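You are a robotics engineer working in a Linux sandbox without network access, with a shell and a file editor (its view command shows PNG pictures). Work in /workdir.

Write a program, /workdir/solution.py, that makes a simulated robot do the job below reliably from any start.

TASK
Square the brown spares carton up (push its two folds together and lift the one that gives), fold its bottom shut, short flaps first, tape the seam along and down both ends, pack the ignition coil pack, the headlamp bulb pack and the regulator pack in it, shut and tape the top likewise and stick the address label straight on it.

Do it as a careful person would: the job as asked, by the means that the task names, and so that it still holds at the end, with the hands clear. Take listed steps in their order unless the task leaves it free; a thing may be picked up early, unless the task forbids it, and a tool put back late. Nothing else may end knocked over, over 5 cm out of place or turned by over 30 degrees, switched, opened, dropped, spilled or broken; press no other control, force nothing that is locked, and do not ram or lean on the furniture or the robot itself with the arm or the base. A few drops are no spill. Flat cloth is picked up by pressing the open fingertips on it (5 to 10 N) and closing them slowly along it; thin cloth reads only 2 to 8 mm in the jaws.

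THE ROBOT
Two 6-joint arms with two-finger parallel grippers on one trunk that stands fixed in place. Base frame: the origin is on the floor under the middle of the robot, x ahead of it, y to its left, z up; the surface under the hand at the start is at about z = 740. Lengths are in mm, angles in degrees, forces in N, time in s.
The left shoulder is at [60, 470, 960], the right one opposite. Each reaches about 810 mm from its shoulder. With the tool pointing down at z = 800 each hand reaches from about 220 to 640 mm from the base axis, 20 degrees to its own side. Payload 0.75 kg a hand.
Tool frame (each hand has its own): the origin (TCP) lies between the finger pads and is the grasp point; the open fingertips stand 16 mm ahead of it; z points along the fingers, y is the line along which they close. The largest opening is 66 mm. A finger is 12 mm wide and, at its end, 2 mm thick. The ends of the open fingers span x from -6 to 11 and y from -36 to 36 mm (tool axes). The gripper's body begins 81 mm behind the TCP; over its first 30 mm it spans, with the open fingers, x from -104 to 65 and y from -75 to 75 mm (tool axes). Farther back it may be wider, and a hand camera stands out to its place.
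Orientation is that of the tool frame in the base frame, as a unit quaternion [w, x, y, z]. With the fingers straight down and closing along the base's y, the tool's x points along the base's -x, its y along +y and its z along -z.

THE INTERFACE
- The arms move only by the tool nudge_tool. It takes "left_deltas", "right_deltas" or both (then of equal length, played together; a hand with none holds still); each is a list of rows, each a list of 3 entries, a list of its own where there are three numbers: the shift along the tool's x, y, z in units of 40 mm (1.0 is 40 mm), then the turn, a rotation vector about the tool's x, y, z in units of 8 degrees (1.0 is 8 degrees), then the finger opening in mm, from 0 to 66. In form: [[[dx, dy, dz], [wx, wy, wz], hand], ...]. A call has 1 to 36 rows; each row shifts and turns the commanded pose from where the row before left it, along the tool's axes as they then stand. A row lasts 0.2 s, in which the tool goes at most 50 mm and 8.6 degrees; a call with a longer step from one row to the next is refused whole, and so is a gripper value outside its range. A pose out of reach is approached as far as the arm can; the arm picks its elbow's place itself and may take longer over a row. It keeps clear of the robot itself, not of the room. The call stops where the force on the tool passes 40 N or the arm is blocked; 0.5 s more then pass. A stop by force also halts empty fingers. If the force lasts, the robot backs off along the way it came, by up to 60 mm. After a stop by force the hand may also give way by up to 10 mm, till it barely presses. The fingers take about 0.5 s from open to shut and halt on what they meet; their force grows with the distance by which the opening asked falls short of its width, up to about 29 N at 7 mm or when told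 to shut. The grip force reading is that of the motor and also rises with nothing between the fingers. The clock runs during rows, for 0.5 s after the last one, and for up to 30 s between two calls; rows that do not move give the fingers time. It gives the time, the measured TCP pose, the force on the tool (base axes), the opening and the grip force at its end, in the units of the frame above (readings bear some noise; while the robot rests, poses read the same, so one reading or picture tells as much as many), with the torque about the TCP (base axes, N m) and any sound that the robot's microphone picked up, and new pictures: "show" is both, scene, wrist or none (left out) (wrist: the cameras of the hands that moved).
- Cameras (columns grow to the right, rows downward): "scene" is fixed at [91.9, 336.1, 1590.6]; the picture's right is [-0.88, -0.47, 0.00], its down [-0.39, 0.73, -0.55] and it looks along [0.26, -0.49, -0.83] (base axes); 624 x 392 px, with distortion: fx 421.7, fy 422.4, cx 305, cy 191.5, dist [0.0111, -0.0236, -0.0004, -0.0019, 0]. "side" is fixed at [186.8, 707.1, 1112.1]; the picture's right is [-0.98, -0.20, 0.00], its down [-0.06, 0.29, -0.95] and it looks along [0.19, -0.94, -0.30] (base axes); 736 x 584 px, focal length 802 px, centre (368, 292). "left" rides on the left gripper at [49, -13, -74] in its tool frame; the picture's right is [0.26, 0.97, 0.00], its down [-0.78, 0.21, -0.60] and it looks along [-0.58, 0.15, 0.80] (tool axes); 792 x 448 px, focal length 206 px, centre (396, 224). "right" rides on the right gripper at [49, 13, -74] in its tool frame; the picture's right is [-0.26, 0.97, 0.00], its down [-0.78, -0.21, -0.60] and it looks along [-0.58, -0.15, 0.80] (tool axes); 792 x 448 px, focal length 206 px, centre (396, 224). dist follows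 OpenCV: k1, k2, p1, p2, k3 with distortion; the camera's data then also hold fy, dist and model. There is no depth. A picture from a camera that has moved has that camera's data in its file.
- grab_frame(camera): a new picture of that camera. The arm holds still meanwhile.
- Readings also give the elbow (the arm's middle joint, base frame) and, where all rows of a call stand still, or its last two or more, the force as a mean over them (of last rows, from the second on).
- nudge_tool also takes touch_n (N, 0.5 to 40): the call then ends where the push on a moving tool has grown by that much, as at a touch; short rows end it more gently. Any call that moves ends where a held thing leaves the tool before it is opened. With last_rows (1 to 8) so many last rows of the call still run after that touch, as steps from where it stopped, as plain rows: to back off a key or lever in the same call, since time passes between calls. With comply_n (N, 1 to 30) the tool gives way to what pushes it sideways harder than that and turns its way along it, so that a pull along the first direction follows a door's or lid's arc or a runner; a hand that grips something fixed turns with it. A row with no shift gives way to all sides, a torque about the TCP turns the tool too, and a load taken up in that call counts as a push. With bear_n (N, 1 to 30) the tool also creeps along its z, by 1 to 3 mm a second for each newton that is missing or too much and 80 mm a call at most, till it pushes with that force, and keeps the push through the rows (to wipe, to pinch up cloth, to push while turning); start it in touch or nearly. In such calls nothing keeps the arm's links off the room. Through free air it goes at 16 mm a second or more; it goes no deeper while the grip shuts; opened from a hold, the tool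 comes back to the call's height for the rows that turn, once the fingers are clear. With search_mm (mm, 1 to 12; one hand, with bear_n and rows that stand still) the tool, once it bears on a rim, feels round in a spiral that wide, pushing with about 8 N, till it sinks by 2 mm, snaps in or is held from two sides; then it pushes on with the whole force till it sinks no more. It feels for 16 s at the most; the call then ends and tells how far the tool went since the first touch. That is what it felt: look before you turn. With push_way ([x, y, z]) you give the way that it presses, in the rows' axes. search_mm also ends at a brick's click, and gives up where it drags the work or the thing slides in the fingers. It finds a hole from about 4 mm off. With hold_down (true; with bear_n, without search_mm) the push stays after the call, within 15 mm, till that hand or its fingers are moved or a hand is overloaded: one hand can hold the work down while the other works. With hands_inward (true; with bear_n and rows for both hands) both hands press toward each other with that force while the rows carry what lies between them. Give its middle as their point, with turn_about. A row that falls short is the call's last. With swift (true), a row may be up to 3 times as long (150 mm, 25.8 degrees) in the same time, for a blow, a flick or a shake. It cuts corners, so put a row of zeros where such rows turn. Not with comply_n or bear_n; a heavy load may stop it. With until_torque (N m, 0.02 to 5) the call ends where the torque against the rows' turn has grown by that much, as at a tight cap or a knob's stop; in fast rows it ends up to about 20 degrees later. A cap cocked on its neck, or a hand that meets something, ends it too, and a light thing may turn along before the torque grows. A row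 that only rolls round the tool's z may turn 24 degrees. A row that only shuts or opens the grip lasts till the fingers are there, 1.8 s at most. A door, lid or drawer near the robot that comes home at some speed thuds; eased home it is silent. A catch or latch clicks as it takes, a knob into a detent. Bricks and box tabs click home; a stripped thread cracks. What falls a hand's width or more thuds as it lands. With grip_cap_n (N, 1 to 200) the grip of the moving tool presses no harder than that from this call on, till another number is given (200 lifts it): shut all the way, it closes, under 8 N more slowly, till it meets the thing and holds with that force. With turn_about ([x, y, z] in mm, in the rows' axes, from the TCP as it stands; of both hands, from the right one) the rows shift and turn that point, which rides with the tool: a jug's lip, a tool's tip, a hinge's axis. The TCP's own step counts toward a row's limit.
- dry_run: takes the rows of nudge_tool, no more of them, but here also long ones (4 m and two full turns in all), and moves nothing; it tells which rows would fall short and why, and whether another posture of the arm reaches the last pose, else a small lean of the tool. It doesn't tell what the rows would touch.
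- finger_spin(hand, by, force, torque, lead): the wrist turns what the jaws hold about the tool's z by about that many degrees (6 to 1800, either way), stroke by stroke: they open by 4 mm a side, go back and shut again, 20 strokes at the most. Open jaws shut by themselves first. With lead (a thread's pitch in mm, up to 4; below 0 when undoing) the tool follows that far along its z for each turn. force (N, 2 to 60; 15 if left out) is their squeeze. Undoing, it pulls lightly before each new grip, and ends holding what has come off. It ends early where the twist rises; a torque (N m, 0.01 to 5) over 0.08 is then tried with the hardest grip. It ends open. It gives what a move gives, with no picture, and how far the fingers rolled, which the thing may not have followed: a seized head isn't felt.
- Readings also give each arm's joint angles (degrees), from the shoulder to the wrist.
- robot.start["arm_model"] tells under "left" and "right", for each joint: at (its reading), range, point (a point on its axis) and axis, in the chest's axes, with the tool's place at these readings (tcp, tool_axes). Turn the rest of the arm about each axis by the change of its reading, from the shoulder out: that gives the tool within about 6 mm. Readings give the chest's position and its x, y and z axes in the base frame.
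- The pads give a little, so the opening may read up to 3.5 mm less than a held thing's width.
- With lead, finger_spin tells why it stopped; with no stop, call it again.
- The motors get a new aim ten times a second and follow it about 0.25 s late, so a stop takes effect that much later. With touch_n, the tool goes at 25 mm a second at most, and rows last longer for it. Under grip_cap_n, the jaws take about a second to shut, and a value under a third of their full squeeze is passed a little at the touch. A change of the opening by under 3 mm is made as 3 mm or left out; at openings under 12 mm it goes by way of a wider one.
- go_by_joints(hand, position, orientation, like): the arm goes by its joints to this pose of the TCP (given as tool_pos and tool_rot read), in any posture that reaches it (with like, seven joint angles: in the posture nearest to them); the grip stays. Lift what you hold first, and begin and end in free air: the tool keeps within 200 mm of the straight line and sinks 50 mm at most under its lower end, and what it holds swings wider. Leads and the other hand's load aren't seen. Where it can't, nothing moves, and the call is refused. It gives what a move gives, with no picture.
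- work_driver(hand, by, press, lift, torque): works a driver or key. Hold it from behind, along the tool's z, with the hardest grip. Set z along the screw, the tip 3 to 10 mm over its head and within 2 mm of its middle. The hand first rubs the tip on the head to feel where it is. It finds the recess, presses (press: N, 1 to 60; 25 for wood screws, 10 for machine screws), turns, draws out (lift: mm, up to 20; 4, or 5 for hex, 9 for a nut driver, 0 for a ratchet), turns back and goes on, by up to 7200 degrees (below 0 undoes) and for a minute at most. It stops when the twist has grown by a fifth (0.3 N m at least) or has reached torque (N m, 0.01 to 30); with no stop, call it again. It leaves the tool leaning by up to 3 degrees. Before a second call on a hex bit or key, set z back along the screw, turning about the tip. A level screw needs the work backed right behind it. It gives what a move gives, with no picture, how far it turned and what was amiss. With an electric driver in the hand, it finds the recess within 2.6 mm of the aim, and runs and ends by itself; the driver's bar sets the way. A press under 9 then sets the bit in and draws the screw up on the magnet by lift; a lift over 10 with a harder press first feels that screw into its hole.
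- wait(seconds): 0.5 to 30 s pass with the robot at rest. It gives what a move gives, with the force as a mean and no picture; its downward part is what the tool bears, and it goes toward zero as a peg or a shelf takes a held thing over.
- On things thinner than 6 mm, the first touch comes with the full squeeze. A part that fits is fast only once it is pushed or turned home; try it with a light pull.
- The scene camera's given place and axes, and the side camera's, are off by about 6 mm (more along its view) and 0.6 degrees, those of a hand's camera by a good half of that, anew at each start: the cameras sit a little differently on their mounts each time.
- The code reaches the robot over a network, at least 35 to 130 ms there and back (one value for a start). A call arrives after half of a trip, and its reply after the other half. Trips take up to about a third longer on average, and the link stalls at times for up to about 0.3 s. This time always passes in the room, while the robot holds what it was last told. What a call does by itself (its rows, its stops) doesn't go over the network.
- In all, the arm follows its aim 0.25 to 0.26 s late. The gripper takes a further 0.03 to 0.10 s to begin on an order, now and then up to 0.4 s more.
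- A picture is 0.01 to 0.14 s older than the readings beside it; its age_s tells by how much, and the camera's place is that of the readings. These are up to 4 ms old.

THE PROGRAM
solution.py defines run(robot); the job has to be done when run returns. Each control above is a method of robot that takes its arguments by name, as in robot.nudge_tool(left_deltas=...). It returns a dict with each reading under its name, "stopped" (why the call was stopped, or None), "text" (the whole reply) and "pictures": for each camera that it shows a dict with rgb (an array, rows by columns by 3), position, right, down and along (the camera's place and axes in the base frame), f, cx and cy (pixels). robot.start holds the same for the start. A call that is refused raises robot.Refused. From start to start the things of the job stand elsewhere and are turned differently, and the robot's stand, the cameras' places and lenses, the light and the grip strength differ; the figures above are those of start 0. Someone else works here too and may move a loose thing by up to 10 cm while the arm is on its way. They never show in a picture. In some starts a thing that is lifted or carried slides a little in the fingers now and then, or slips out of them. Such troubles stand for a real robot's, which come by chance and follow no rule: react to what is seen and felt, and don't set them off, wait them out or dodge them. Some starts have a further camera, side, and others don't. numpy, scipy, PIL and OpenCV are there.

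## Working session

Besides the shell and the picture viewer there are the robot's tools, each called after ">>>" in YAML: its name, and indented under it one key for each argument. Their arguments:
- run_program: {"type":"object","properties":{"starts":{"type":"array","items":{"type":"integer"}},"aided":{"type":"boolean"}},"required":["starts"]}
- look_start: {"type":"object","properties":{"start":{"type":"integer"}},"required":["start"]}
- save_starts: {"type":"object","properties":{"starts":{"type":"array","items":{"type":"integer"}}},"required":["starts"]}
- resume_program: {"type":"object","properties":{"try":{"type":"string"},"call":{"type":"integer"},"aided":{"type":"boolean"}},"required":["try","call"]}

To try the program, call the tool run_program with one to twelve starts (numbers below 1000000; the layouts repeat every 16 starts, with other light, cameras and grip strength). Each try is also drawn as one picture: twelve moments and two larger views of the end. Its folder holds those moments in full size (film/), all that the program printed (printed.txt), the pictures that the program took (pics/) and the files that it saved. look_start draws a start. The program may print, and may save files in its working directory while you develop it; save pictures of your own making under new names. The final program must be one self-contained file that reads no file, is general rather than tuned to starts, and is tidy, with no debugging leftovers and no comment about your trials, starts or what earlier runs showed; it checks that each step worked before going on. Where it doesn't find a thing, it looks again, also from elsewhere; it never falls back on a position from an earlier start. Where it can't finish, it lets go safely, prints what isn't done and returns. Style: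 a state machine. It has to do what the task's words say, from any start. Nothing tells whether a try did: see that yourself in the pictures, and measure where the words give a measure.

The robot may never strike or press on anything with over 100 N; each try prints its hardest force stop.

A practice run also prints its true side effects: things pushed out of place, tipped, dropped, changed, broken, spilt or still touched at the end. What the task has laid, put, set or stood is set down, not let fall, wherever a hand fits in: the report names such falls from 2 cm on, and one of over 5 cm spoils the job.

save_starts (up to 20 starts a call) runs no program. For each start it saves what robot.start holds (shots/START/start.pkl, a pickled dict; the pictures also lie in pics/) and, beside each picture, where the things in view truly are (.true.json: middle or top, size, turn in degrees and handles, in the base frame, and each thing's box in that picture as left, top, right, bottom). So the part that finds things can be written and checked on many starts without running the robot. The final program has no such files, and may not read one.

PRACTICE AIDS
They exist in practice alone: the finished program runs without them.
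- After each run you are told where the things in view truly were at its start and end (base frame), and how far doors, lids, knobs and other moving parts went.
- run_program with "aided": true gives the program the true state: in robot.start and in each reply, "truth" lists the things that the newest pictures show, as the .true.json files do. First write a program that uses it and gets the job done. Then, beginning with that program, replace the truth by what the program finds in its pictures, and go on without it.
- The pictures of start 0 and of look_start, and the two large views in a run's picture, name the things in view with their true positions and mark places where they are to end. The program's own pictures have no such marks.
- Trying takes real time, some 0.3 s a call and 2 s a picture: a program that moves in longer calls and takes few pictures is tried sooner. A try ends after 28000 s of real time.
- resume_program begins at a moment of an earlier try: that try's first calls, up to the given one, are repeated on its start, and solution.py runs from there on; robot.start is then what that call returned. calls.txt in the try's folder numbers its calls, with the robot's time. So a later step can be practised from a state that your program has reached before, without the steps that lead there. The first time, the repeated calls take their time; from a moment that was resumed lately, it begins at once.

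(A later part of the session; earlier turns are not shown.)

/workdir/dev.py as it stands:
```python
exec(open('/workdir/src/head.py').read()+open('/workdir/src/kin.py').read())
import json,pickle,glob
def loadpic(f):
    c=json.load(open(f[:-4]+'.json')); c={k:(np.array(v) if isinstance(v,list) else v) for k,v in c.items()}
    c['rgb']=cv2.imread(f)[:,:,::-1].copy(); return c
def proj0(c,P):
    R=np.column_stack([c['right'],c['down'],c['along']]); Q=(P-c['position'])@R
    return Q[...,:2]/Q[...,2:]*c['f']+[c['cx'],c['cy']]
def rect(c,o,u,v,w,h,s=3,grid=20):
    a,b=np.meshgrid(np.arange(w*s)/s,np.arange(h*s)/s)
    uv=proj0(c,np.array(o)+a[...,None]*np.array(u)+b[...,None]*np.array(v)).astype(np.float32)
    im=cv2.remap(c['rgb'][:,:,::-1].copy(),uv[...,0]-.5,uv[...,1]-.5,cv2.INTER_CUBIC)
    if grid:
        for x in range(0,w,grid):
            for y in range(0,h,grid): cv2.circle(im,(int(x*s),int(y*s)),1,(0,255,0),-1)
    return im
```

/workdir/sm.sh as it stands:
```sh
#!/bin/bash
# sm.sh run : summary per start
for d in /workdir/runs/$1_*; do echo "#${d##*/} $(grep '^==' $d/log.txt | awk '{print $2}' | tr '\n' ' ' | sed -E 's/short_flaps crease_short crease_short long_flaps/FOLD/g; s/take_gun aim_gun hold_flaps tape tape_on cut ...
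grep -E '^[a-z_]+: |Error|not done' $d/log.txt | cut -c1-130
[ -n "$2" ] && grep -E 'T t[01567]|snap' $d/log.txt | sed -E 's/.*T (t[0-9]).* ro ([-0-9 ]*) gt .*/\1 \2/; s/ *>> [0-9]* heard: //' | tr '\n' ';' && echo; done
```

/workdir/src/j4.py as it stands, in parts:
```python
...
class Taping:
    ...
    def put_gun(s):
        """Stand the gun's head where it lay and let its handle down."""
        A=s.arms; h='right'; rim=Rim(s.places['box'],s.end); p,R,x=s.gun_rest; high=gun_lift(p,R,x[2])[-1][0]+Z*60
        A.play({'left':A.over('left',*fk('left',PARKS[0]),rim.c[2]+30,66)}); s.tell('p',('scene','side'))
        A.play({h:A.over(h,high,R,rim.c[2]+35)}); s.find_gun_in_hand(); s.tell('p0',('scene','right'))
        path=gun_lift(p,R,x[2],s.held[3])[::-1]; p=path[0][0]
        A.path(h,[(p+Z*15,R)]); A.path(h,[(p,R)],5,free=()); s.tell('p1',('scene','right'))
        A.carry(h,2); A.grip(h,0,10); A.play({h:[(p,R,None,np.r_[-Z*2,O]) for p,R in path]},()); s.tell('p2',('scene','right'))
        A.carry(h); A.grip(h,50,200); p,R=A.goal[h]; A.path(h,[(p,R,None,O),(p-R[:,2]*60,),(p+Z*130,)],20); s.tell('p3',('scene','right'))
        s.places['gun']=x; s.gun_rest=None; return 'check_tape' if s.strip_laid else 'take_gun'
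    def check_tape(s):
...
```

>>> run_program:
  starts: [12,14,20,21,22,23,24,26]
  aided: true

```text
start 12: the program ran to its end; ended at 855 s after 685 calls; force stops 0; side effects: none; picture: runs/104_start12/film.png
truly, at the start (base frame, mm): brown spares carton middle [426.0, -217.0, 742.0], turned -80.0 degrees; ignition coil pack middle [378.0, 177.0, 770.0], turned -87.0 degrees; brown spares carton inside top [382.0, -225.0, 818.0], turned -80.0 degrees; headlamp bulb pack middle [340.0, 66.0, 771.0], turned -87.0 degrees; regulator pack middle [430.0, 72.0, 767.0], turned -87.0 degrees; address label middle [552.0, 95.0, 815.0], turned -76.0 degrees; small goods board middle [382.0, 109.0, 744.0], turned -87.0 degrees; brown spares carton front bottom flap middle [338.0, -233.0, 742.0], turned to 0.0 degrees (shut 90.0, open 0.0); brown spares carton back bottom flap middle [365.0, -380.0, 751.0], turned to 0.0 degrees (shut 90.0, open 0.0); brown spares carton left bottom flap middle [336.0, -198.0, 748.0], turned to 0.0 degrees (shut 90.0, open 0.0); brown spares carton back wall middle [453.0, -364.0, 751.0], turned to 178.0 degrees (shut 90.0, open 0.0); brown spares carton left wall middle [419.0, -182.0, 748.0], turned to 2.0 degrees (shut 90.0, open 0.0); label feeder middle [577.0, 101.0, 777.0], turned -76.0 degrees; brown spares carton right bottom flap middle [376.0, -414.0, 744.0], turned to -0.0 degrees (shut 90.0, open 0.0); brown spares carton right wall middle [459.0, -399.0, 744.0], turned to 2.0 degrees (shut 90.0, open 0.0); brown spares carton front top flap middle [513.0, -201.0, 742.0], turned to 0.0 degrees (shut 90.0, open 0.0)
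truly, at the end (base frame, mm): brown spares carton middle [322.0, -247.0, 792.0], turned 133.0 degrees; address label middle [405.0, -169.0, 845.0], turned -137.0 degrees; brown spares carton right top flap middle [326.0, -137.0, 837.0], turned to 93.3 degrees (shut 90.0, open 0.0); brown spares carton right wall middle [299.0, -110.0, 792.0], turned to 87.4 degrees (shut 90.0, open 0.0); small goods board middle [382.0, 109.0, 744.0], turned -87.0 degrees; brown spares carton back top flap middle [402.0, -163.0, 843.0], turned to 90.4 degrees (shut 90.0, open 0.0); brown spares carton front top flap middle [350.0, -220.0, 843.0], turned to 90.4 degrees (shut 90.0, open 0.0); brown spares carton back wall middle [429.0, -137.0, 792.0], turned to 92.6 degrees (shut 90.0, open 0.0)
truly, parts that move: brown spares carton front bottom flap turns from 90 (shut) to 0 (open) degrees: 0 at the start, 0 to 90.5 on the way, 90 at the end; brown spares carton back bottom flap turns from 90 (shut) to 0 (open) degrees: 0 at the start, -8.7 to 90.4 on the way, 90 at the end; brown spares carton left bottom flap turns from 90 (shut) to 0 (open) degrees: 0 at the start, 0 to 172 on the way, 89.7 at the end; brown spares carton back wall turns from 90 (shut) to 0 (open) degrees: 178 at the start, 45 to 178 on the way, 92.6 at the end; brown spares carton left wall turns from 90 (shut) to 0 (open) degrees: 2 at the start, 2 to 135 on the way, 87.4 at the end; brown spares carton right bottom flap turns from 90 (shut) to 0 (open) degrees: -0 at the start, -0 to 172 on the way, 89.9 at the end; brown spares carton right wall turns from 90 (shut) to 0 (open) degrees: 2 at the start, 2 to 135 on the way, 87.4 at the end; brown spares carton front top flap turns from 90 (shut) to 0 (open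) degrees: 0 at the start, -1.4 to 90.5 on the way, 90.4 at the end

start 14: the program ran to its end; ended at 974 s after 793 calls; force stops 0; side effects: none; picture: runs/104_start14/film.png
truly, at the start (base frame, mm): brown spares carton middle [458.0, -138.0, 742.0], turned -85.0 degrees; ignition coil pack middle [382.0, 248.0, 770.0], turned -90.0 degrees; brown spares carton inside top [414.0, -142.0, 818.0], turned -85.0 degrees; headlamp bulb pack middle [337.0, 140.0, 771.0], turned -90.0 degrees; regulator pack middle [427.0, 140.0, 767.0], turned -90.0 degrees; address label middle [571.0, 178.0, 815.0], turned -110.0 degrees; brown spares carton left bottom flap middle [370.0, -110.0, 748.0], turned to 0.0 degrees (shut 90.0, open 0.0); brown spares carton front bottom flap middle [370.0, -146.0, 742.0], turned to 0.0 degrees (shut 90.0, open 0.0); brown spares carton left wall middle [455.0, -103.0, 748.0], turned to 2.0 degrees (shut 90.0, open 0.0); small goods board middle [382.0, 180.0, 744.0], turned -90.0 degrees; brown spares carton back bottom flap middle [383.0, -295.0, 751.0], turned to 0.0 degrees (shut 90.0, open 0.0); brown spares carton left top flap middle [540.0, -95.0, 748.0], turned to 0.0 degrees (shut 90.0, open 0.0); brown spares carton back wall middle [472.0, -287.0, 751.0], turned to 178.0 degrees (shut 90.0, open 0.0); brown spares carton front top flap middle [547.0, -130.0, 742.0], turned to 0.0 degrees (shut 90.0, open 0.0); brown spares carton back top flap middle [560.0, -279.0, 751.0], turned to 0.0 degrees (shut 90.0, open 0.0); label feeder middle [596.0, 169.0, 777.0], turned -110.0 degrees
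truly, at the end (base frame, mm): brown spares carton middle [326.0, -241.0, 792.0], turned 134.0 degrees; address label middle [410.0, -160.0, 845.0], turned -136.0 degrees; brown spares carton right top flap middle [329.0, -131.0, 836.0], turned to 95.2 degrees (shut 90.0, open 0.0); brown spares carton front top flap middle [354.0, -215.0, 843.0], turned to 90.3 degrees (shut 90.0, open 0.0); brown spares carton back top flap middle [405.0, -157.0, 843.0], turned to 90.4 degrees (shut 90.0, open 0.0); brown spares carton right wall middle [302.0, -105.0, 792.0], turned to 87.4 degrees (shut 90.0, open 0.0); brown spares carton left top flap middle [429.0, -240.0, 837.0], turned to 93.6 degrees (shut 90.0, open 0.0); red tape gun middle [477.0, -500.0, 769.0], turned 34.0 degrees; brown spares carton left wall middle [456.0, -267.0, 792.0], turned to 87.4 degrees (shut 90.0, open 0.0); brown spares carton back wall middle [433.0, -131.0, 792.0], turned to 92.6 degrees (shut 90.0, open 0.0)
truly, parts that move: brown spares carton left bottom flap turns from 90 (shut) to 0 (open) degrees: 0 at the start, 0 to 172 on the way, 89.7 at the end; brown spares carton front bottom flap turns from 90 (shut) to 0 (open) degrees: 0 at the start, -2.1 to 90.4 on the way, 90 at the end; brown spares carton left wall turns from 90 (shut) to 0 (open) degrees: 2 at the start, 2 to 135 on the way, 87.4 at the end; brown spares carton back bottom flap turns from 90 (shut) to 0 (open) degrees: 0 at the start, -9.3 to 90.4 on the way, 90 at the end; brown spares carton left top flap turns from 90 (shut) to 0 (open) degrees: 0 at the start, 0 to 172 on the way, 93.6 at the end; brown spares carton back wall turns from 90 (shut) to 0 (open) degrees: 178 at the start, 45 to 178 on the way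, 92.6 at the end; brown spares carton front top flap turns from 90 (shut) to 0 (open) degrees: 0 at the start, -1.3 to 90.4 on the way, 90.3 at the end; brown spares carton back top flap turns from 90 (shut) to 0 (open) degrees: 0 at the start, -2.1 to 90.5 on the way, 90.4 at the end

start 20: the program ran to its end; ended at 960 s after 730 calls; force stops 0; side effects: none; picture: runs/104_start20/film.png
truly, at the start (base frame, mm): brown spares carton middle [420.0, -65.0, 742.0], turned -81.0 degrees; ignition coil pack middle [370.0, 322.0, 770.0], turned -104.0 degrees; brown spares carton inside top [376.0, -72.0, 818.0], turned -81.0 degrees; headlamp bulb pack middle [300.0, 229.0, 771.0], turned -104.0 degrees; regulator pack middle [387.0, 207.0, 767.0], turned -104.0 degrees; address label middle [534.0, 213.0, 815.0], turned -111.0 degrees; brown spares carton left bottom flap middle [331.0, -44.0, 748.0], turned to 0.0 degrees (shut 90.0, open 0.0); brown spares carton front bottom flap middle [333.0, -79.0, 742.0], turned to 0.0 degrees (shut 90.0, open 0.0); small goods board middle [353.0, 256.0, 744.0], turned -104.0 degrees; brown spares carton left wall middle [415.0, -31.0, 748.0], turned to 2.0 degrees (shut 90.0, open 0.0); label feeder middle [558.0, 204.0, 777.0], turned -111.0 degrees; brown spares carton back bottom flap middle [355.0, -227.0, 751.0], turned to 0.0 degrees (shut 90.0, open 0.0); brown spares carton back wall middle [443.0, -214.0, 751.0], turned to 178.0 degrees (shut 90.0, open 0.0); brown spares carton left top flap middle [499.0, -18.0, 748.0], turned to 0.0 degrees (shut 90.0, open 0.0); brown spares carton front top flap middle [508.0, -52.0, 742.0], turned to 0.0 degrees (shut 90.0, open 0.0); brown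 spares carton back top flap middle [531.0, -200.0, 751.0], turned to 0.0 degrees (shut 90.0, open 0.0)
truly, at the end (base frame, mm): brown spares carton middle [326.0, -239.0, 792.0], turned 131.0 degrees; address label middle [412.0, -162.0, 845.0], turned -139.0 degrees; red tape gun middle [423.0, -451.0, 769.0], turned 14.0 degrees; brown spares carton front top flap middle [354.0, -214.0, 843.0], turned to 90.4 degrees (shut 90.0, open 0.0); brown spares carton left top flap middle [429.0, -242.0, 835.0], turned to 95.5 degrees (shut 90.0, open 0.0); small goods board middle [353.0, 257.0, 744.0], turned -104.0 degrees; brown spares carton left wall middle [455.0, -269.0, 792.0], turned to 87.5 degrees (shut 90.0, open 0.0); brown spares carton back top flap middle [408.0, -158.0, 843.0], turned to 90.4 degrees (shut 90.0, open 0.0); brown spares carton right top flap middle [333.0, -130.0, 837.0], turned to 93.7 degrees (shut 90.0, open 0.0)
truly, parts that move: brown spares carton left bottom flap turns from 90 (shut) to 0 (open) degrees: 0 at the start, 0 to 172 on the way, 89.7 at the end; brown spares carton front bottom flap turns from 90 (shut) to 0 (open) degrees: 0 at the start, 0 to 90.5 on the way, 90 at the end; brown spares carton left wall turns from 90 (shut) to 0 (open) degrees: 2 at the start, 2 to 135 on the way, 87.5 at the end; brown spares carton back bottom flap turns from 90 (shut) to 0 (open) degrees: 0 at the start, -6.1 to 90.5 on the way, 90 at the end; brown spares carton back wall turns from 90 (shut) to 0 (open) degrees: 178 at the start, 45 to 178 on the way, 92.5 at the end; brown spares carton left top flap turns from 90 (shut) to 0 (open) degrees: 0 at the start, 0 to 172 on the way, 95.5 at the end; brown spares carton front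 top flap turns from 90 (shut) to 0 (open) degrees: 0 at the start, -2.1 to 90.5 on the way, 90.4 at the end; brown spares carton back top flap turns from 90 (shut) to 0 (open) degrees: 0 at the start, -3.3 to 90.4 on the way, 90.4 at the end

start 21: the program ran to its end; ended at 930 s after 712 calls; force stops 0; side effects: none; picture: runs/104_start21/film.png
truly, at the start (base frame, mm): brown spares carton middle [457.0, -121.0, 742.0], turned -85.0 degrees; ignition coil pack middle [398.0, 261.0, 770.0], turned -96.0 degrees; brown spares carton inside top [413.0, -125.0, 818.0], turned -85.0 degrees; headlamp bulb pack middle [342.0, 158.0, 771.0], turned -96.0 degrees; regulator pack middle [431.0, 149.0, 767.0], turned -96.0 degrees; address label middle [582.0, 211.0, 815.0], turned -98.0 degrees; small goods board middle [391.0, 193.0, 744.0], turned -96.0 degrees; brown spares carton left bottom flap middle [369.0, -94.0, 748.0], turned to 0.0 degrees (shut 90.0, open 0.0); brown spares carton front bottom flap middle [369.0, -129.0, 742.0], turned to 0.0 degrees (shut 90.0, open 0.0); brown spares carton left wall middle [454.0, -86.0, 748.0], turned to 2.0 degrees (shut 90.0, open 0.0); brown spares carton back bottom flap middle [382.0, -278.0, 751.0], turned to 0.0 degrees (shut 90.0, open 0.0); brown spares carton back wall middle [471.0, -270.0, 751.0], turned to 178.0 degrees (shut 90.0, open 0.0); brown spares carton left top flap middle [539.0, -78.0, 748.0], turned to 0.0 degrees (shut 90.0, open 0.0); brown spares carton front top flap middle [546.0, -113.0, 742.0], turned to 0.0 degrees (shut 90.0, open 0.0); label feeder middle [608.0, 208.0, 777.0], turned -98.0 degrees; brown spares carton back top flap middle [559.0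, -262.0, 751.0], turned to 0.0 degrees (shut 90.0, open 0.0)
truly, at the end (base frame, mm): brown spares carton middle [321.0, -232.0, 792.0], turned 129.0 degrees; address label middle [405.0, -156.0, 845.0], turned -140.0 degrees; brown spares carton front top flap middle [350.0, -207.0, 843.0], turned to 90.4 degrees (shut 90.0, open 0.0); brown spares carton left top flap middle [424.0, -238.0, 836.0], turned to 95.5 degrees (shut 90.0, open 0.0); red tape gun middle [464.0, -470.0, 769.0], turned 20.0 degrees; brown spares carton left wall middle [449.0, -267.0, 792.0], turned to 87.4 degrees (shut 90.0, open 0.0); brown spares carton back top flap middle [405.0, -153.0, 843.0], turned to 90.4 degrees (shut 90.0, open 0.0); brown spares carton right top flap middle [332.0, -122.0, 836.0], turned to 94.1 degrees (shut 90.0, open 0.0); small goods board middle [391.0, 193.0, 744.0], turned -96.0 degrees
truly, parts that move: brown spares carton left bottom flap turns from 90 (shut) to 0 (open) degrees: 0 at the start, 0 to 172 on the way, 89.7 at the end; brown spares carton front bottom flap turns from 90 (shut) to 0 (open) degrees: 0 at the start, -1.5 to 90.4 on the way, 90 at the end; brown spares carton left wall turns from 90 (shut) to 0 (open) degrees: 2 at the start, 2 to 135 on the way, 87.4 at the end; brown spares carton back bottom flap turns from 90 (shut) to 0 (open) degrees: 0 at the start, -8.5 to 90.4 on the way, 90 at the end; brown spares carton back wall turns from 90 (shut) to 0 (open) degrees: 178 at the start, 45 to 178 on the way, 92.6 at the end; brown spares carton left top flap turns from 90 (shut) to 0 (open) degrees: 0 at the start, 0 to 172 on the way, 95.5 at the end; brown spares carton front top flap turns from 90 (shut) to 0 (open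) degrees: 0 at the start, -1.4 to 90.6 on the way, 90.4 at the end; brown spares carton back top flap turns from 90 (shut) to 0 (open) degrees: 0 at the start, -3.6 to 90.4 on the way, 90.4 at the end

start 22: the program ran to its end; ended at 1126 s after 961 calls; force stops 0; side effects: none; picture: runs/104_start22/film.png
truly, at the start (base frame, mm): brown spares carton middle [407.0, -105.0, 742.0], turned -111.0 degrees; ignition coil pack middle [332.0, 248.0, 770.0], turned -90.0 degrees; brown spares carton inside top [365.0, -89.0, 818.0], turned -111.0 degrees; headlamp bulb pack middle [287.0, 140.0, 771.0], turned -90.0 degrees; regulator pack middle [377.0, 140.0, 767.0], turned -90.0 degrees; address label middle [493.0, 209.0, 815.0], turned -74.0 degrees; label feeder middle [518.0, 216.0, 777.0], turned -74.0 degrees; small goods board middle [332.0, 180.0, 744.0], turned -90.0 degrees; brown spares carton front bottom flap middle [324.0, -73.0, 742.0], turned to 0.0 degrees (shut 90.0, open 0.0); brown spares carton left bottom flap middle [340.0, -42.0, 748.0], turned to 0.0 degrees (shut 90.0, open 0.0); brown spares carton left wall middle [420.0, -72.0, 748.0], turned to 2.0 degrees (shut 90.0, open 0.0); brown spares carton back bottom flap middle [271.0, -214.0, 751.0], turned to 0.0 degrees (shut 90.0, open 0.0); brown spares carton back wall middle [354.0, -245.0, 751.0], turned to 178.0 degrees (shut 90.0, open 0.0); brown spares carton right bottom flap middle [262.0, -248.0, 744.0], turned to -0.0 degrees (shut 90.0, open 0.0); brown spares carton left top flap middle [499.0, -102.0, 748.0], turned to 0.0 degrees (shut 90.0, open 0.0); brown spares carton front top flap middle [490.0, -136.0, 742.0], turned to 0.0 degrees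 (shut 90.0, open 0.0)
truly, at the end (base frame, mm): brown spares carton middle [327.0, -232.0, 792.0], turned 130.0 degrees; ignition coil pack middle [368.0, -151.0, 768.0], turned -48.0 degrees; headlamp bulb pack middle [417.0, -181.0, 769.0], turned -139.0 degrees; regulator pack middle [395.0, -161.0, 808.0], turned -137.0 degrees; address label middle [493.0, 209.0, 815.0], turned -74.0 degrees; brown spares carton front top flap middle [327.0, -232.0, 881.0], turned to -0.2 degrees (shut 90.0, open 0.0); brown spares carton left top flap middle [430.0, -237.0, 836.0], turned to 95.4 degrees (shut 90.0, open 0.0); red tape gun middle [459.0, -533.0, 769.0], turned 32.0 degrees; brown spares carton left wall middle [456.0, -265.0, 792.0], turned to 87.4 degrees (shut 90.0, open 0.0); brown spares carton right top flap middle [336.0, -122.0, 837.0], turned to 93.4 degrees (shut 90.0, open 0.0); brown spares carton front bottom flap middle [356.0, -207.0, 742.0], turned to 90.2 degrees (shut 90.0, open 0.0); brown spares carton back top flap middle [440.0, -127.0, 881.0], turned to -1.4 degrees (shut 90.0, open 0.0); brown spares carton left bottom flap middle [430.0, -237.0, 746.0], turned to 89.8 degrees (shut 90.0, open 0.0); small goods board middle [332.0, 180.0, 744.0], turned -90.0 degrees; yellow patch lead middle [556.0, 590.0, 742.0]
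truly, parts that move: brown spares carton front bottom flap turns from 90 (shut) to 0 (open) degrees: 0 at the start, -0.5 to 90.4 on the way, 90.2 at the end; brown spares carton left bottom flap turns from 90 (shut) to 0 (open) degrees: 0 at the start, 0 to 172 on the way, 89.8 at the end; brown spares carton left wall turns from 90 (shut) to 0 (open) degrees: 2 at the start, 2 to 135 on the way, 87.4 at the end; brown spares carton back bottom flap turns from 90 (shut) to 0 (open) degrees: 0 at the start, -7.6 to 90.4 on the way, 90.2 at the end; brown spares carton back wall turns from 90 (shut) to 0 (open) degrees: 178 at the start, 45 to 178 on the way, 92.6 at the end; brown spares carton right bottom flap turns from 90 (shut) to 0 (open) degrees: -0 at the start, -0 to 172 on the way, 89.9 at the end; brown spares carton left top flap turns from 90 (shut) to 0 (open) degrees: 0 at the start, 0 to 172 on the way, 95.4 at the end; brown spares carton front top flap turns from 90 (shut) to 0 (open) degrees: 0 at the start, -0.3 to 2 on the way, -0.2 at the end

start 23: the program ran to its end; ended at 892 s after 715 calls; force stops 0; side effects: none; picture: runs/104_start23/film.png
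truly, at the start (base frame, mm): brown spares carton middle [447.0, -124.0, 742.0], turned -87.0 degrees; ignition coil pack middle [340.0, 198.0, 770.0], turned -8.0 degrees; brown spares carton inside top [403.0, -126.0, 818.0], turned -87.0 degrees; headlamp bulb pack middle [441.0, 138.0, 771.0], turned -8.0 degrees; regulator pack middle [453.0, 228.0, 767.0], turned -8.0 degrees; address label middle [590.0, 186.0, 815.0], turned -63.0 degrees; brown spares carton left bottom flap middle [361.0, -93.0, 748.0], turned to 0.0 degrees (shut 90.0, open 0.0); brown spares carton front bottom flap middle [358.0, -128.0, 742.0], turned to 0.0 degrees (shut 90.0, open 0.0); brown spares carton left wall middle [445.0, -89.0, 748.0], turned to 2.0 degrees (shut 90.0, open 0.0); brown spares carton back bottom flap middle [365.0, -278.0, 751.0], turned to 0.0 degrees (shut 90.0, open 0.0); brown spares carton left top flap middle [530.0, -85.0, 748.0], turned to 0.0 degrees (shut 90.0, open 0.0); brown spares carton front top flap middle [536.0, -119.0, 742.0], turned to 0.0 degrees (shut 90.0, open 0.0); brown spares carton back wall middle [454.0, -273.0, 751.0], turned to 178.0 degrees (shut 90.0, open 0.0); small goods board middle [408.0, 188.0, 744.0], turned -8.0 degrees; brown spares carton back top flap middle [543.0, -269.0, 751.0], turned to 0.0 degrees (shut 90.0, open 0.0); label feeder middle [613.0, 197.0, 777.0], turned -63.0 degrees
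truly, at the end (base frame, mm): brown spares carton middle [326.0, -239.0, 792.0], turned 131.0 degrees; address label middle [411.0, -164.0, 845.0], turned -140.0 degrees; small goods board middle [408.0, 189.0, 744.0], turned -8.0 degrees
truly, parts that move: brown spares carton left bottom flap turns from 90 (shut) to 0 (open) degrees: 0 at the start, 0 to 172 on the way, 89.7 at the end; brown spares carton front bottom flap turns from 90 (shut) to 0 (open) degrees: 0 at the start, -0.2 to 90.4 on the way, 90 at the end; brown spares carton left wall turns from 90 (shut) to 0 (open) degrees: 2 at the start, 2 to 135 on the way, 87.4 at the end; brown spares carton back bottom flap turns from 90 (shut) to 0 (open) degrees: 0 at the start, -8 to 90.5 on the way, 90 at the end; brown spares carton left top flap turns from 90 (shut) to 0 (open) degrees: 0 at the start, 0 to 172 on the way, 93.1 at the end; brown spares carton front top flap turns from 90 (shut) to 0 (open) degrees: 0 at the start, -1.7 to 90.4 on the way, 90.3 at the end; brown spares carton back wall turns from 90 (shut) to 0 (open) degrees: 178 at the start, 45 to 178 on the way, 92.6 at the end; brown spares carton back top flap turns from 90 (shut) to 0 (open) degrees: 0 at the start, -2 to 90.4 on the way, 90.4 at the end

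start 24: the program ran to its end; ended at 918 s after 717 calls; force stops 0; side effects: none; picture: runs/104_start24/film.png
truly, at the start (base frame, mm): brown spares carton middle [386.0, -200.0, 742.0], turned -93.0 degrees; ignition coil pack middle [346.0, 239.0, 770.0], turned -97.0 degrees; brown spares carton inside top [341.0, -197.0, 818.0], turned -93.0 degrees; headlamp bulb pack middle [288.0, 138.0, 771.0], turned -97.0 degrees; regulator pack middle [378.0, 127.0, 767.0], turned -97.0 degrees; address label middle [508.0, 98.0, 815.0], turned -115.0 degrees; small goods board middle [338.0, 172.0, 744.0], turned -97.0 degrees; brown spares carton back wall middle [377.0, -350.0, 751.0], turned to 178.0 degrees (shut 90.0, open 0.0); brown spares carton left wall middle [388.0, -165.0, 748.0], turned to 2.0 degrees (shut 90.0, open 0.0); brown spares carton front top flap middle [474.0, -206.0, 742.0], turned to 0.0 degrees (shut 90.0, open 0.0); brown spares carton left top flap middle [473.0, -170.0, 748.0], turned to 0.0 degrees (shut 90.0, open 0.0); brown spares carton back top flap middle [465.0, -355.0, 751.0], turned to 0.0 degrees (shut 90.0, open 0.0); brown spares carton front bottom flap middle [297.0, -195.0, 742.0], turned to 0.0 degrees (shut 90.0, open 0.0); brown spares carton left bottom flap middle [303.0, -160.0, 748.0], turned to 0.0 degrees (shut 90.0, open 0.0); brown spares carton back bottom flap middle [288.0, -344.0, 751.0], turned to 0.0 degrees (shut 90.0, open 0.0); label feeder middle [531.0, 87.0, 777.0], turned -115.0 degrees
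truly, at the end (base frame, mm): brown spares carton middle [311.0, -233.0, 792.0], turned 130.0 degrees; address label middle [396.0, -163.0, 845.0], turned -141.0 degrees; brown spares carton front top flap middle [340.0, -209.0, 843.0], turned to 90.4 degrees (shut 90.0, open 0.0); red tape gun middle [437.0, -536.0, 769.0], turned 17.0 degrees; brown spares carton left top flap middle [414.0, -240.0, 835.0], turned to 96.5 degrees (shut 90.0, open 0.0); brown spares carton left wall middle [439.0, -268.0, 792.0], turned to 87.4 degrees (shut 90.0, open 0.0); brown spares carton back top flap middle [396.0, -155.0, 843.0], turned to 90.4 degrees (shut 90.0, open 0.0); brown spares carton right top flap middle [322.0, -124.0, 837.0], turned to 93.4 degrees (shut 90.0, open 0.0); small goods board middle [338.0, 172.0, 744.0], turned -97.0 degrees
truly, parts that move: brown spares carton back wall turns from 90 (shut) to 0 (open) degrees: 178 at the start, 45 to 178 on the way, 92.6 at the end; brown spares carton left wall turns from 90 (shut) to 0 (open) degrees: 2 at the start, 2 to 135 on the way, 87.4 at the end; brown spares carton front top flap turns from 90 (shut) to 0 (open) degrees: 0 at the start, -1.2 to 90.5 on the way, 90.4 at the end; brown spares carton left top flap turns from 90 (shut) to 0 (open) degrees: 0 at the start, 0 to 172 on the way, 96.5 at the end; brown spares carton back top flap turns from 90 (shut) to 0 (open) degrees: 0 at the start, -1.9 to 90.4 on the way, 90.4 at the end; brown spares carton front bottom flap turns from 90 (shut) to 0 (open) degrees: 0 at the start, -0.1 to 90.4 on the way, 90 at the end; brown spares carton left bottom flap turns from 90 (shut) to 0 (open) degrees: 0 at the start, 0 to 172 on the way, 89.7 at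 the end; brown spares carton back bottom flap turns from 90 (shut) to 0 (open) degrees: 0 at the start, -9.2 to 90.5 on the way, 90.2 at the end

start 26: the program ran to its end; ended at 1009 s after 752 calls; force stops 0; side effects: none; picture: runs/104_start26/film.png
truly, at the start (base frame, mm): brown spares carton middle [472.0, -208.0, 742.0], turned -94.0 degrees; ignition coil pack middle [372.0, 110.0, 770.0], turned -75.0 degrees; brown spares carton inside top [428.0, -205.0, 818.0], turned -94.0 degrees; headlamp bulb pack middle [356.0, -5.0, 771.0], turned -75.0 degrees; regulator pack middle [443.0, 17.0, 767.0], turned -75.0 degrees; address label middle [567.0, 111.0, 815.0], turned -80.0 degrees; small goods board middle [389.0, 45.0, 744.0], turned -75.0 degrees; brown spares carton left bottom flap middle [390.0, -167.0, 748.0], turned to 0.0 degrees (shut 90.0, open 0.0); brown spares carton front bottom flap middle [384.0, -202.0, 742.0], turned to 0.0 degrees (shut 90.0, open 0.0); label feeder middle [593.0, 115.0, 777.0], turned -80.0 degrees; brown spares carton back bottom flap middle [374.0, -352.0, 751.0], turned to 0.0 degrees (shut 90.0, open 0.0); brown spares carton left wall middle [475.0, -173.0, 748.0], turned to 2.0 degrees (shut 90.0, open 0.0); brown spares carton back wall middle [463.0, -358.0, 751.0], turned to 178.0 degrees (shut 90.0, open 0.0); brown spares carton right bottom flap middle [376.0, -387.0, 744.0], turned to -0.0 degrees (shut 90.0, open 0.0); brown spares carton right wall middle [460.0, -393.0, 744.0], turned to 2.0 degrees (shut 90.0, open 0.0); brown spares carton left top flap middle [559.0, -178.0, 748.0], turned to 0.0 degrees (shut 90.0, open 0.0)
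truly, at the end (base frame, mm): brown spares carton middle [307.0, -279.0, 792.0], turned 133.0 degrees; address label middle [390.0, -201.0, 845.0], turned -137.0 degrees
truly, parts that move: brown spares carton left bottom flap turns from 90 (shut) to 0 (open) degrees: 0 at the start, -0.1 to 172 on the way, 89.7 at the end; brown spares carton front bottom flap turns from 90 (shut) to 0 (open) degrees: 0 at the start, 0 to 90.4 on the way, 90 at the end; brown spares carton back bottom flap turns from 90 (shut) to 0 (open) degrees: 0 at the start, -8.8 to 90.5 on the way, 90 at the end; brown spares carton left wall turns from 90 (shut) to 0 (open) degrees: 2 at the start, 2 to 135 on the way, 87.4 at the end; brown spares carton back wall turns from 90 (shut) to 0 (open) degrees: 178 at the start, 45 to 178 on the way, 92.6 at the end; brown spares carton right bottom flap turns from 90 (shut) to 0 (open) degrees: -0 at the start, -0 to 172 on the way, 89.7 at the end; brown spares carton right wall turns from 90 (shut) to 0 (open) degrees: 2 at the start, 2 to 135 on the way, 87.4 at the end; brown spares carton left top flap turns from 90 (shut) to 0 (open) degrees: 0 at the start, 0 to 172 on the way, 94.2 at the end
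```

```bash
cd /workdir; ./sm.sh 104 | sed -E 's/check_tape/CT/g; s/check_label finish/END/' | cut -c1-420; grep -h -E '^cover|Not done|job is done' runs/104_*/log.txt | sed 's/ //g; s/cover//' ; grep -h inside runs/104_*/log.txt | awk '{printf "%s ",$2}'
```

```text
#104_start12 ERECT FOLD TAPE CT TURN p p stow p stow p p stow p spread FOLD TAPE CT LABEL END end 
#104_start14 survey draw_near square draw_near square upend place_box FOLD recover long_flaps TAPE CT TURN p recover find_p p p stow p p stow p p p p stow p spread FOLD TAPE CT LABEL END end 
long_flaps: a long flap is not folded
pack: what was held has left the fingers
#104_start20 ERECT FOLD shift_box place_box long_flaps TAPE CT TURN p p stow p p stow p p stow p spread FOLD TAPE CT LABEL END end 
#104_start21 ERECT FOLD TAPE CT TURN p p stow p p stow p p stow p spread FOLD TAPE CT LABEL END end 
#104_start22 ERECT FOLD TAPE CT swing flip swing flip TURN p p stow p stow p p p p p p p p p p p p p p p p p p p p p p p p p p p p p p p p p p p p p p p p p p p p p p p p p p p p p p p p p p p p p p p p p p p p p p p p p p p p p p p p p p p p p stow p spread short_flaps crease_short crease_short finish end 
#104_start23 ERECT FOLD TAPE CT TURN p p stow p p stow p p p stow p spread FOLD TAPE CT LABEL END end 
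#104_start24 ERECT FOLD shift_box place_box long_flaps TAPE CT TURN p p p stow p stow p p stow p spread FOLD TAPE CT LABEL END end 
#104_start26 survey draw_near square draw_near square draw_near square draw_near square draw_near square draw_near square upend place_box FOLD TAPE CT TURN p p stow p p stow p stow p spread FOLD TAPE CT LABEL END end 
|999999999999999999998|9999|4565
|999999999999999999998|9999|6898
Thejobisdone.
|999999999999999999999|9999|4588
|999999999999999999999|9999|7999
Thejobisdone.
|999999999999999999999|9999|6998
|999999999999999999999|9999|7999
Thejobisdone.
|999999999999999999999|9999|4787
|999999999999999999999|9999|5999
Thejobisdone.
|999999999999999999999|9999|3468
Notdone:foldingthetop,tapingthetop,stickingthelabelonstraight
|999999999999999999999|9999|5677
|999999999999999999999|9999|6899
Thejobisdone.
|999999999999999999999|9999|5877
|999999999999999999999|9999|8999
Thejobisdone.
|999999999999999999999|9999|3456
|999999999999999999999|8999|5788
Thejobisdone.
0.106 0.066 0.113 0.0 0.129 0.071 0.106 0.12 0.08 0.101 0.129 0.079 0.089 0.131 0.093 0.101 0.114 0.073 0.092 0.129 0.06 0.122 0.118 0.064 0.094 
```

```bash
cd /workdir && wc -l src/*.py mk.sh solution.py && cat mk.sh
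```

```text
   127 src/arms.py
   133 src/arms0.py
    36 src/base0.py
    72 src/dev.py
     3 src/devlog.py
    26 src/head.py
    68 src/j1.py
   124 src/j2.py
   128 src/j3.py
   104 src/j4.py
    43 src/j5.py
   129 src/j6.py
    46 src/j7.py
    54 src/j9.py
    38 src/kin.py
   259 src/see.py
     4 mk.sh
  1247 solution.py
  2641 total
#!/bin/bash
# mk.sh "until states" "patch code"
cd /workdir; cat src/{head,devlog,kin,see,arms}.py src/j?.py exp/tr.py src/dev.py > solution.py
printf 'UNTIL="%s".split()\nPATCH="""%s"""\n' "$1" "$2" >> solution.py; python3 -m py_compile solution.py
```

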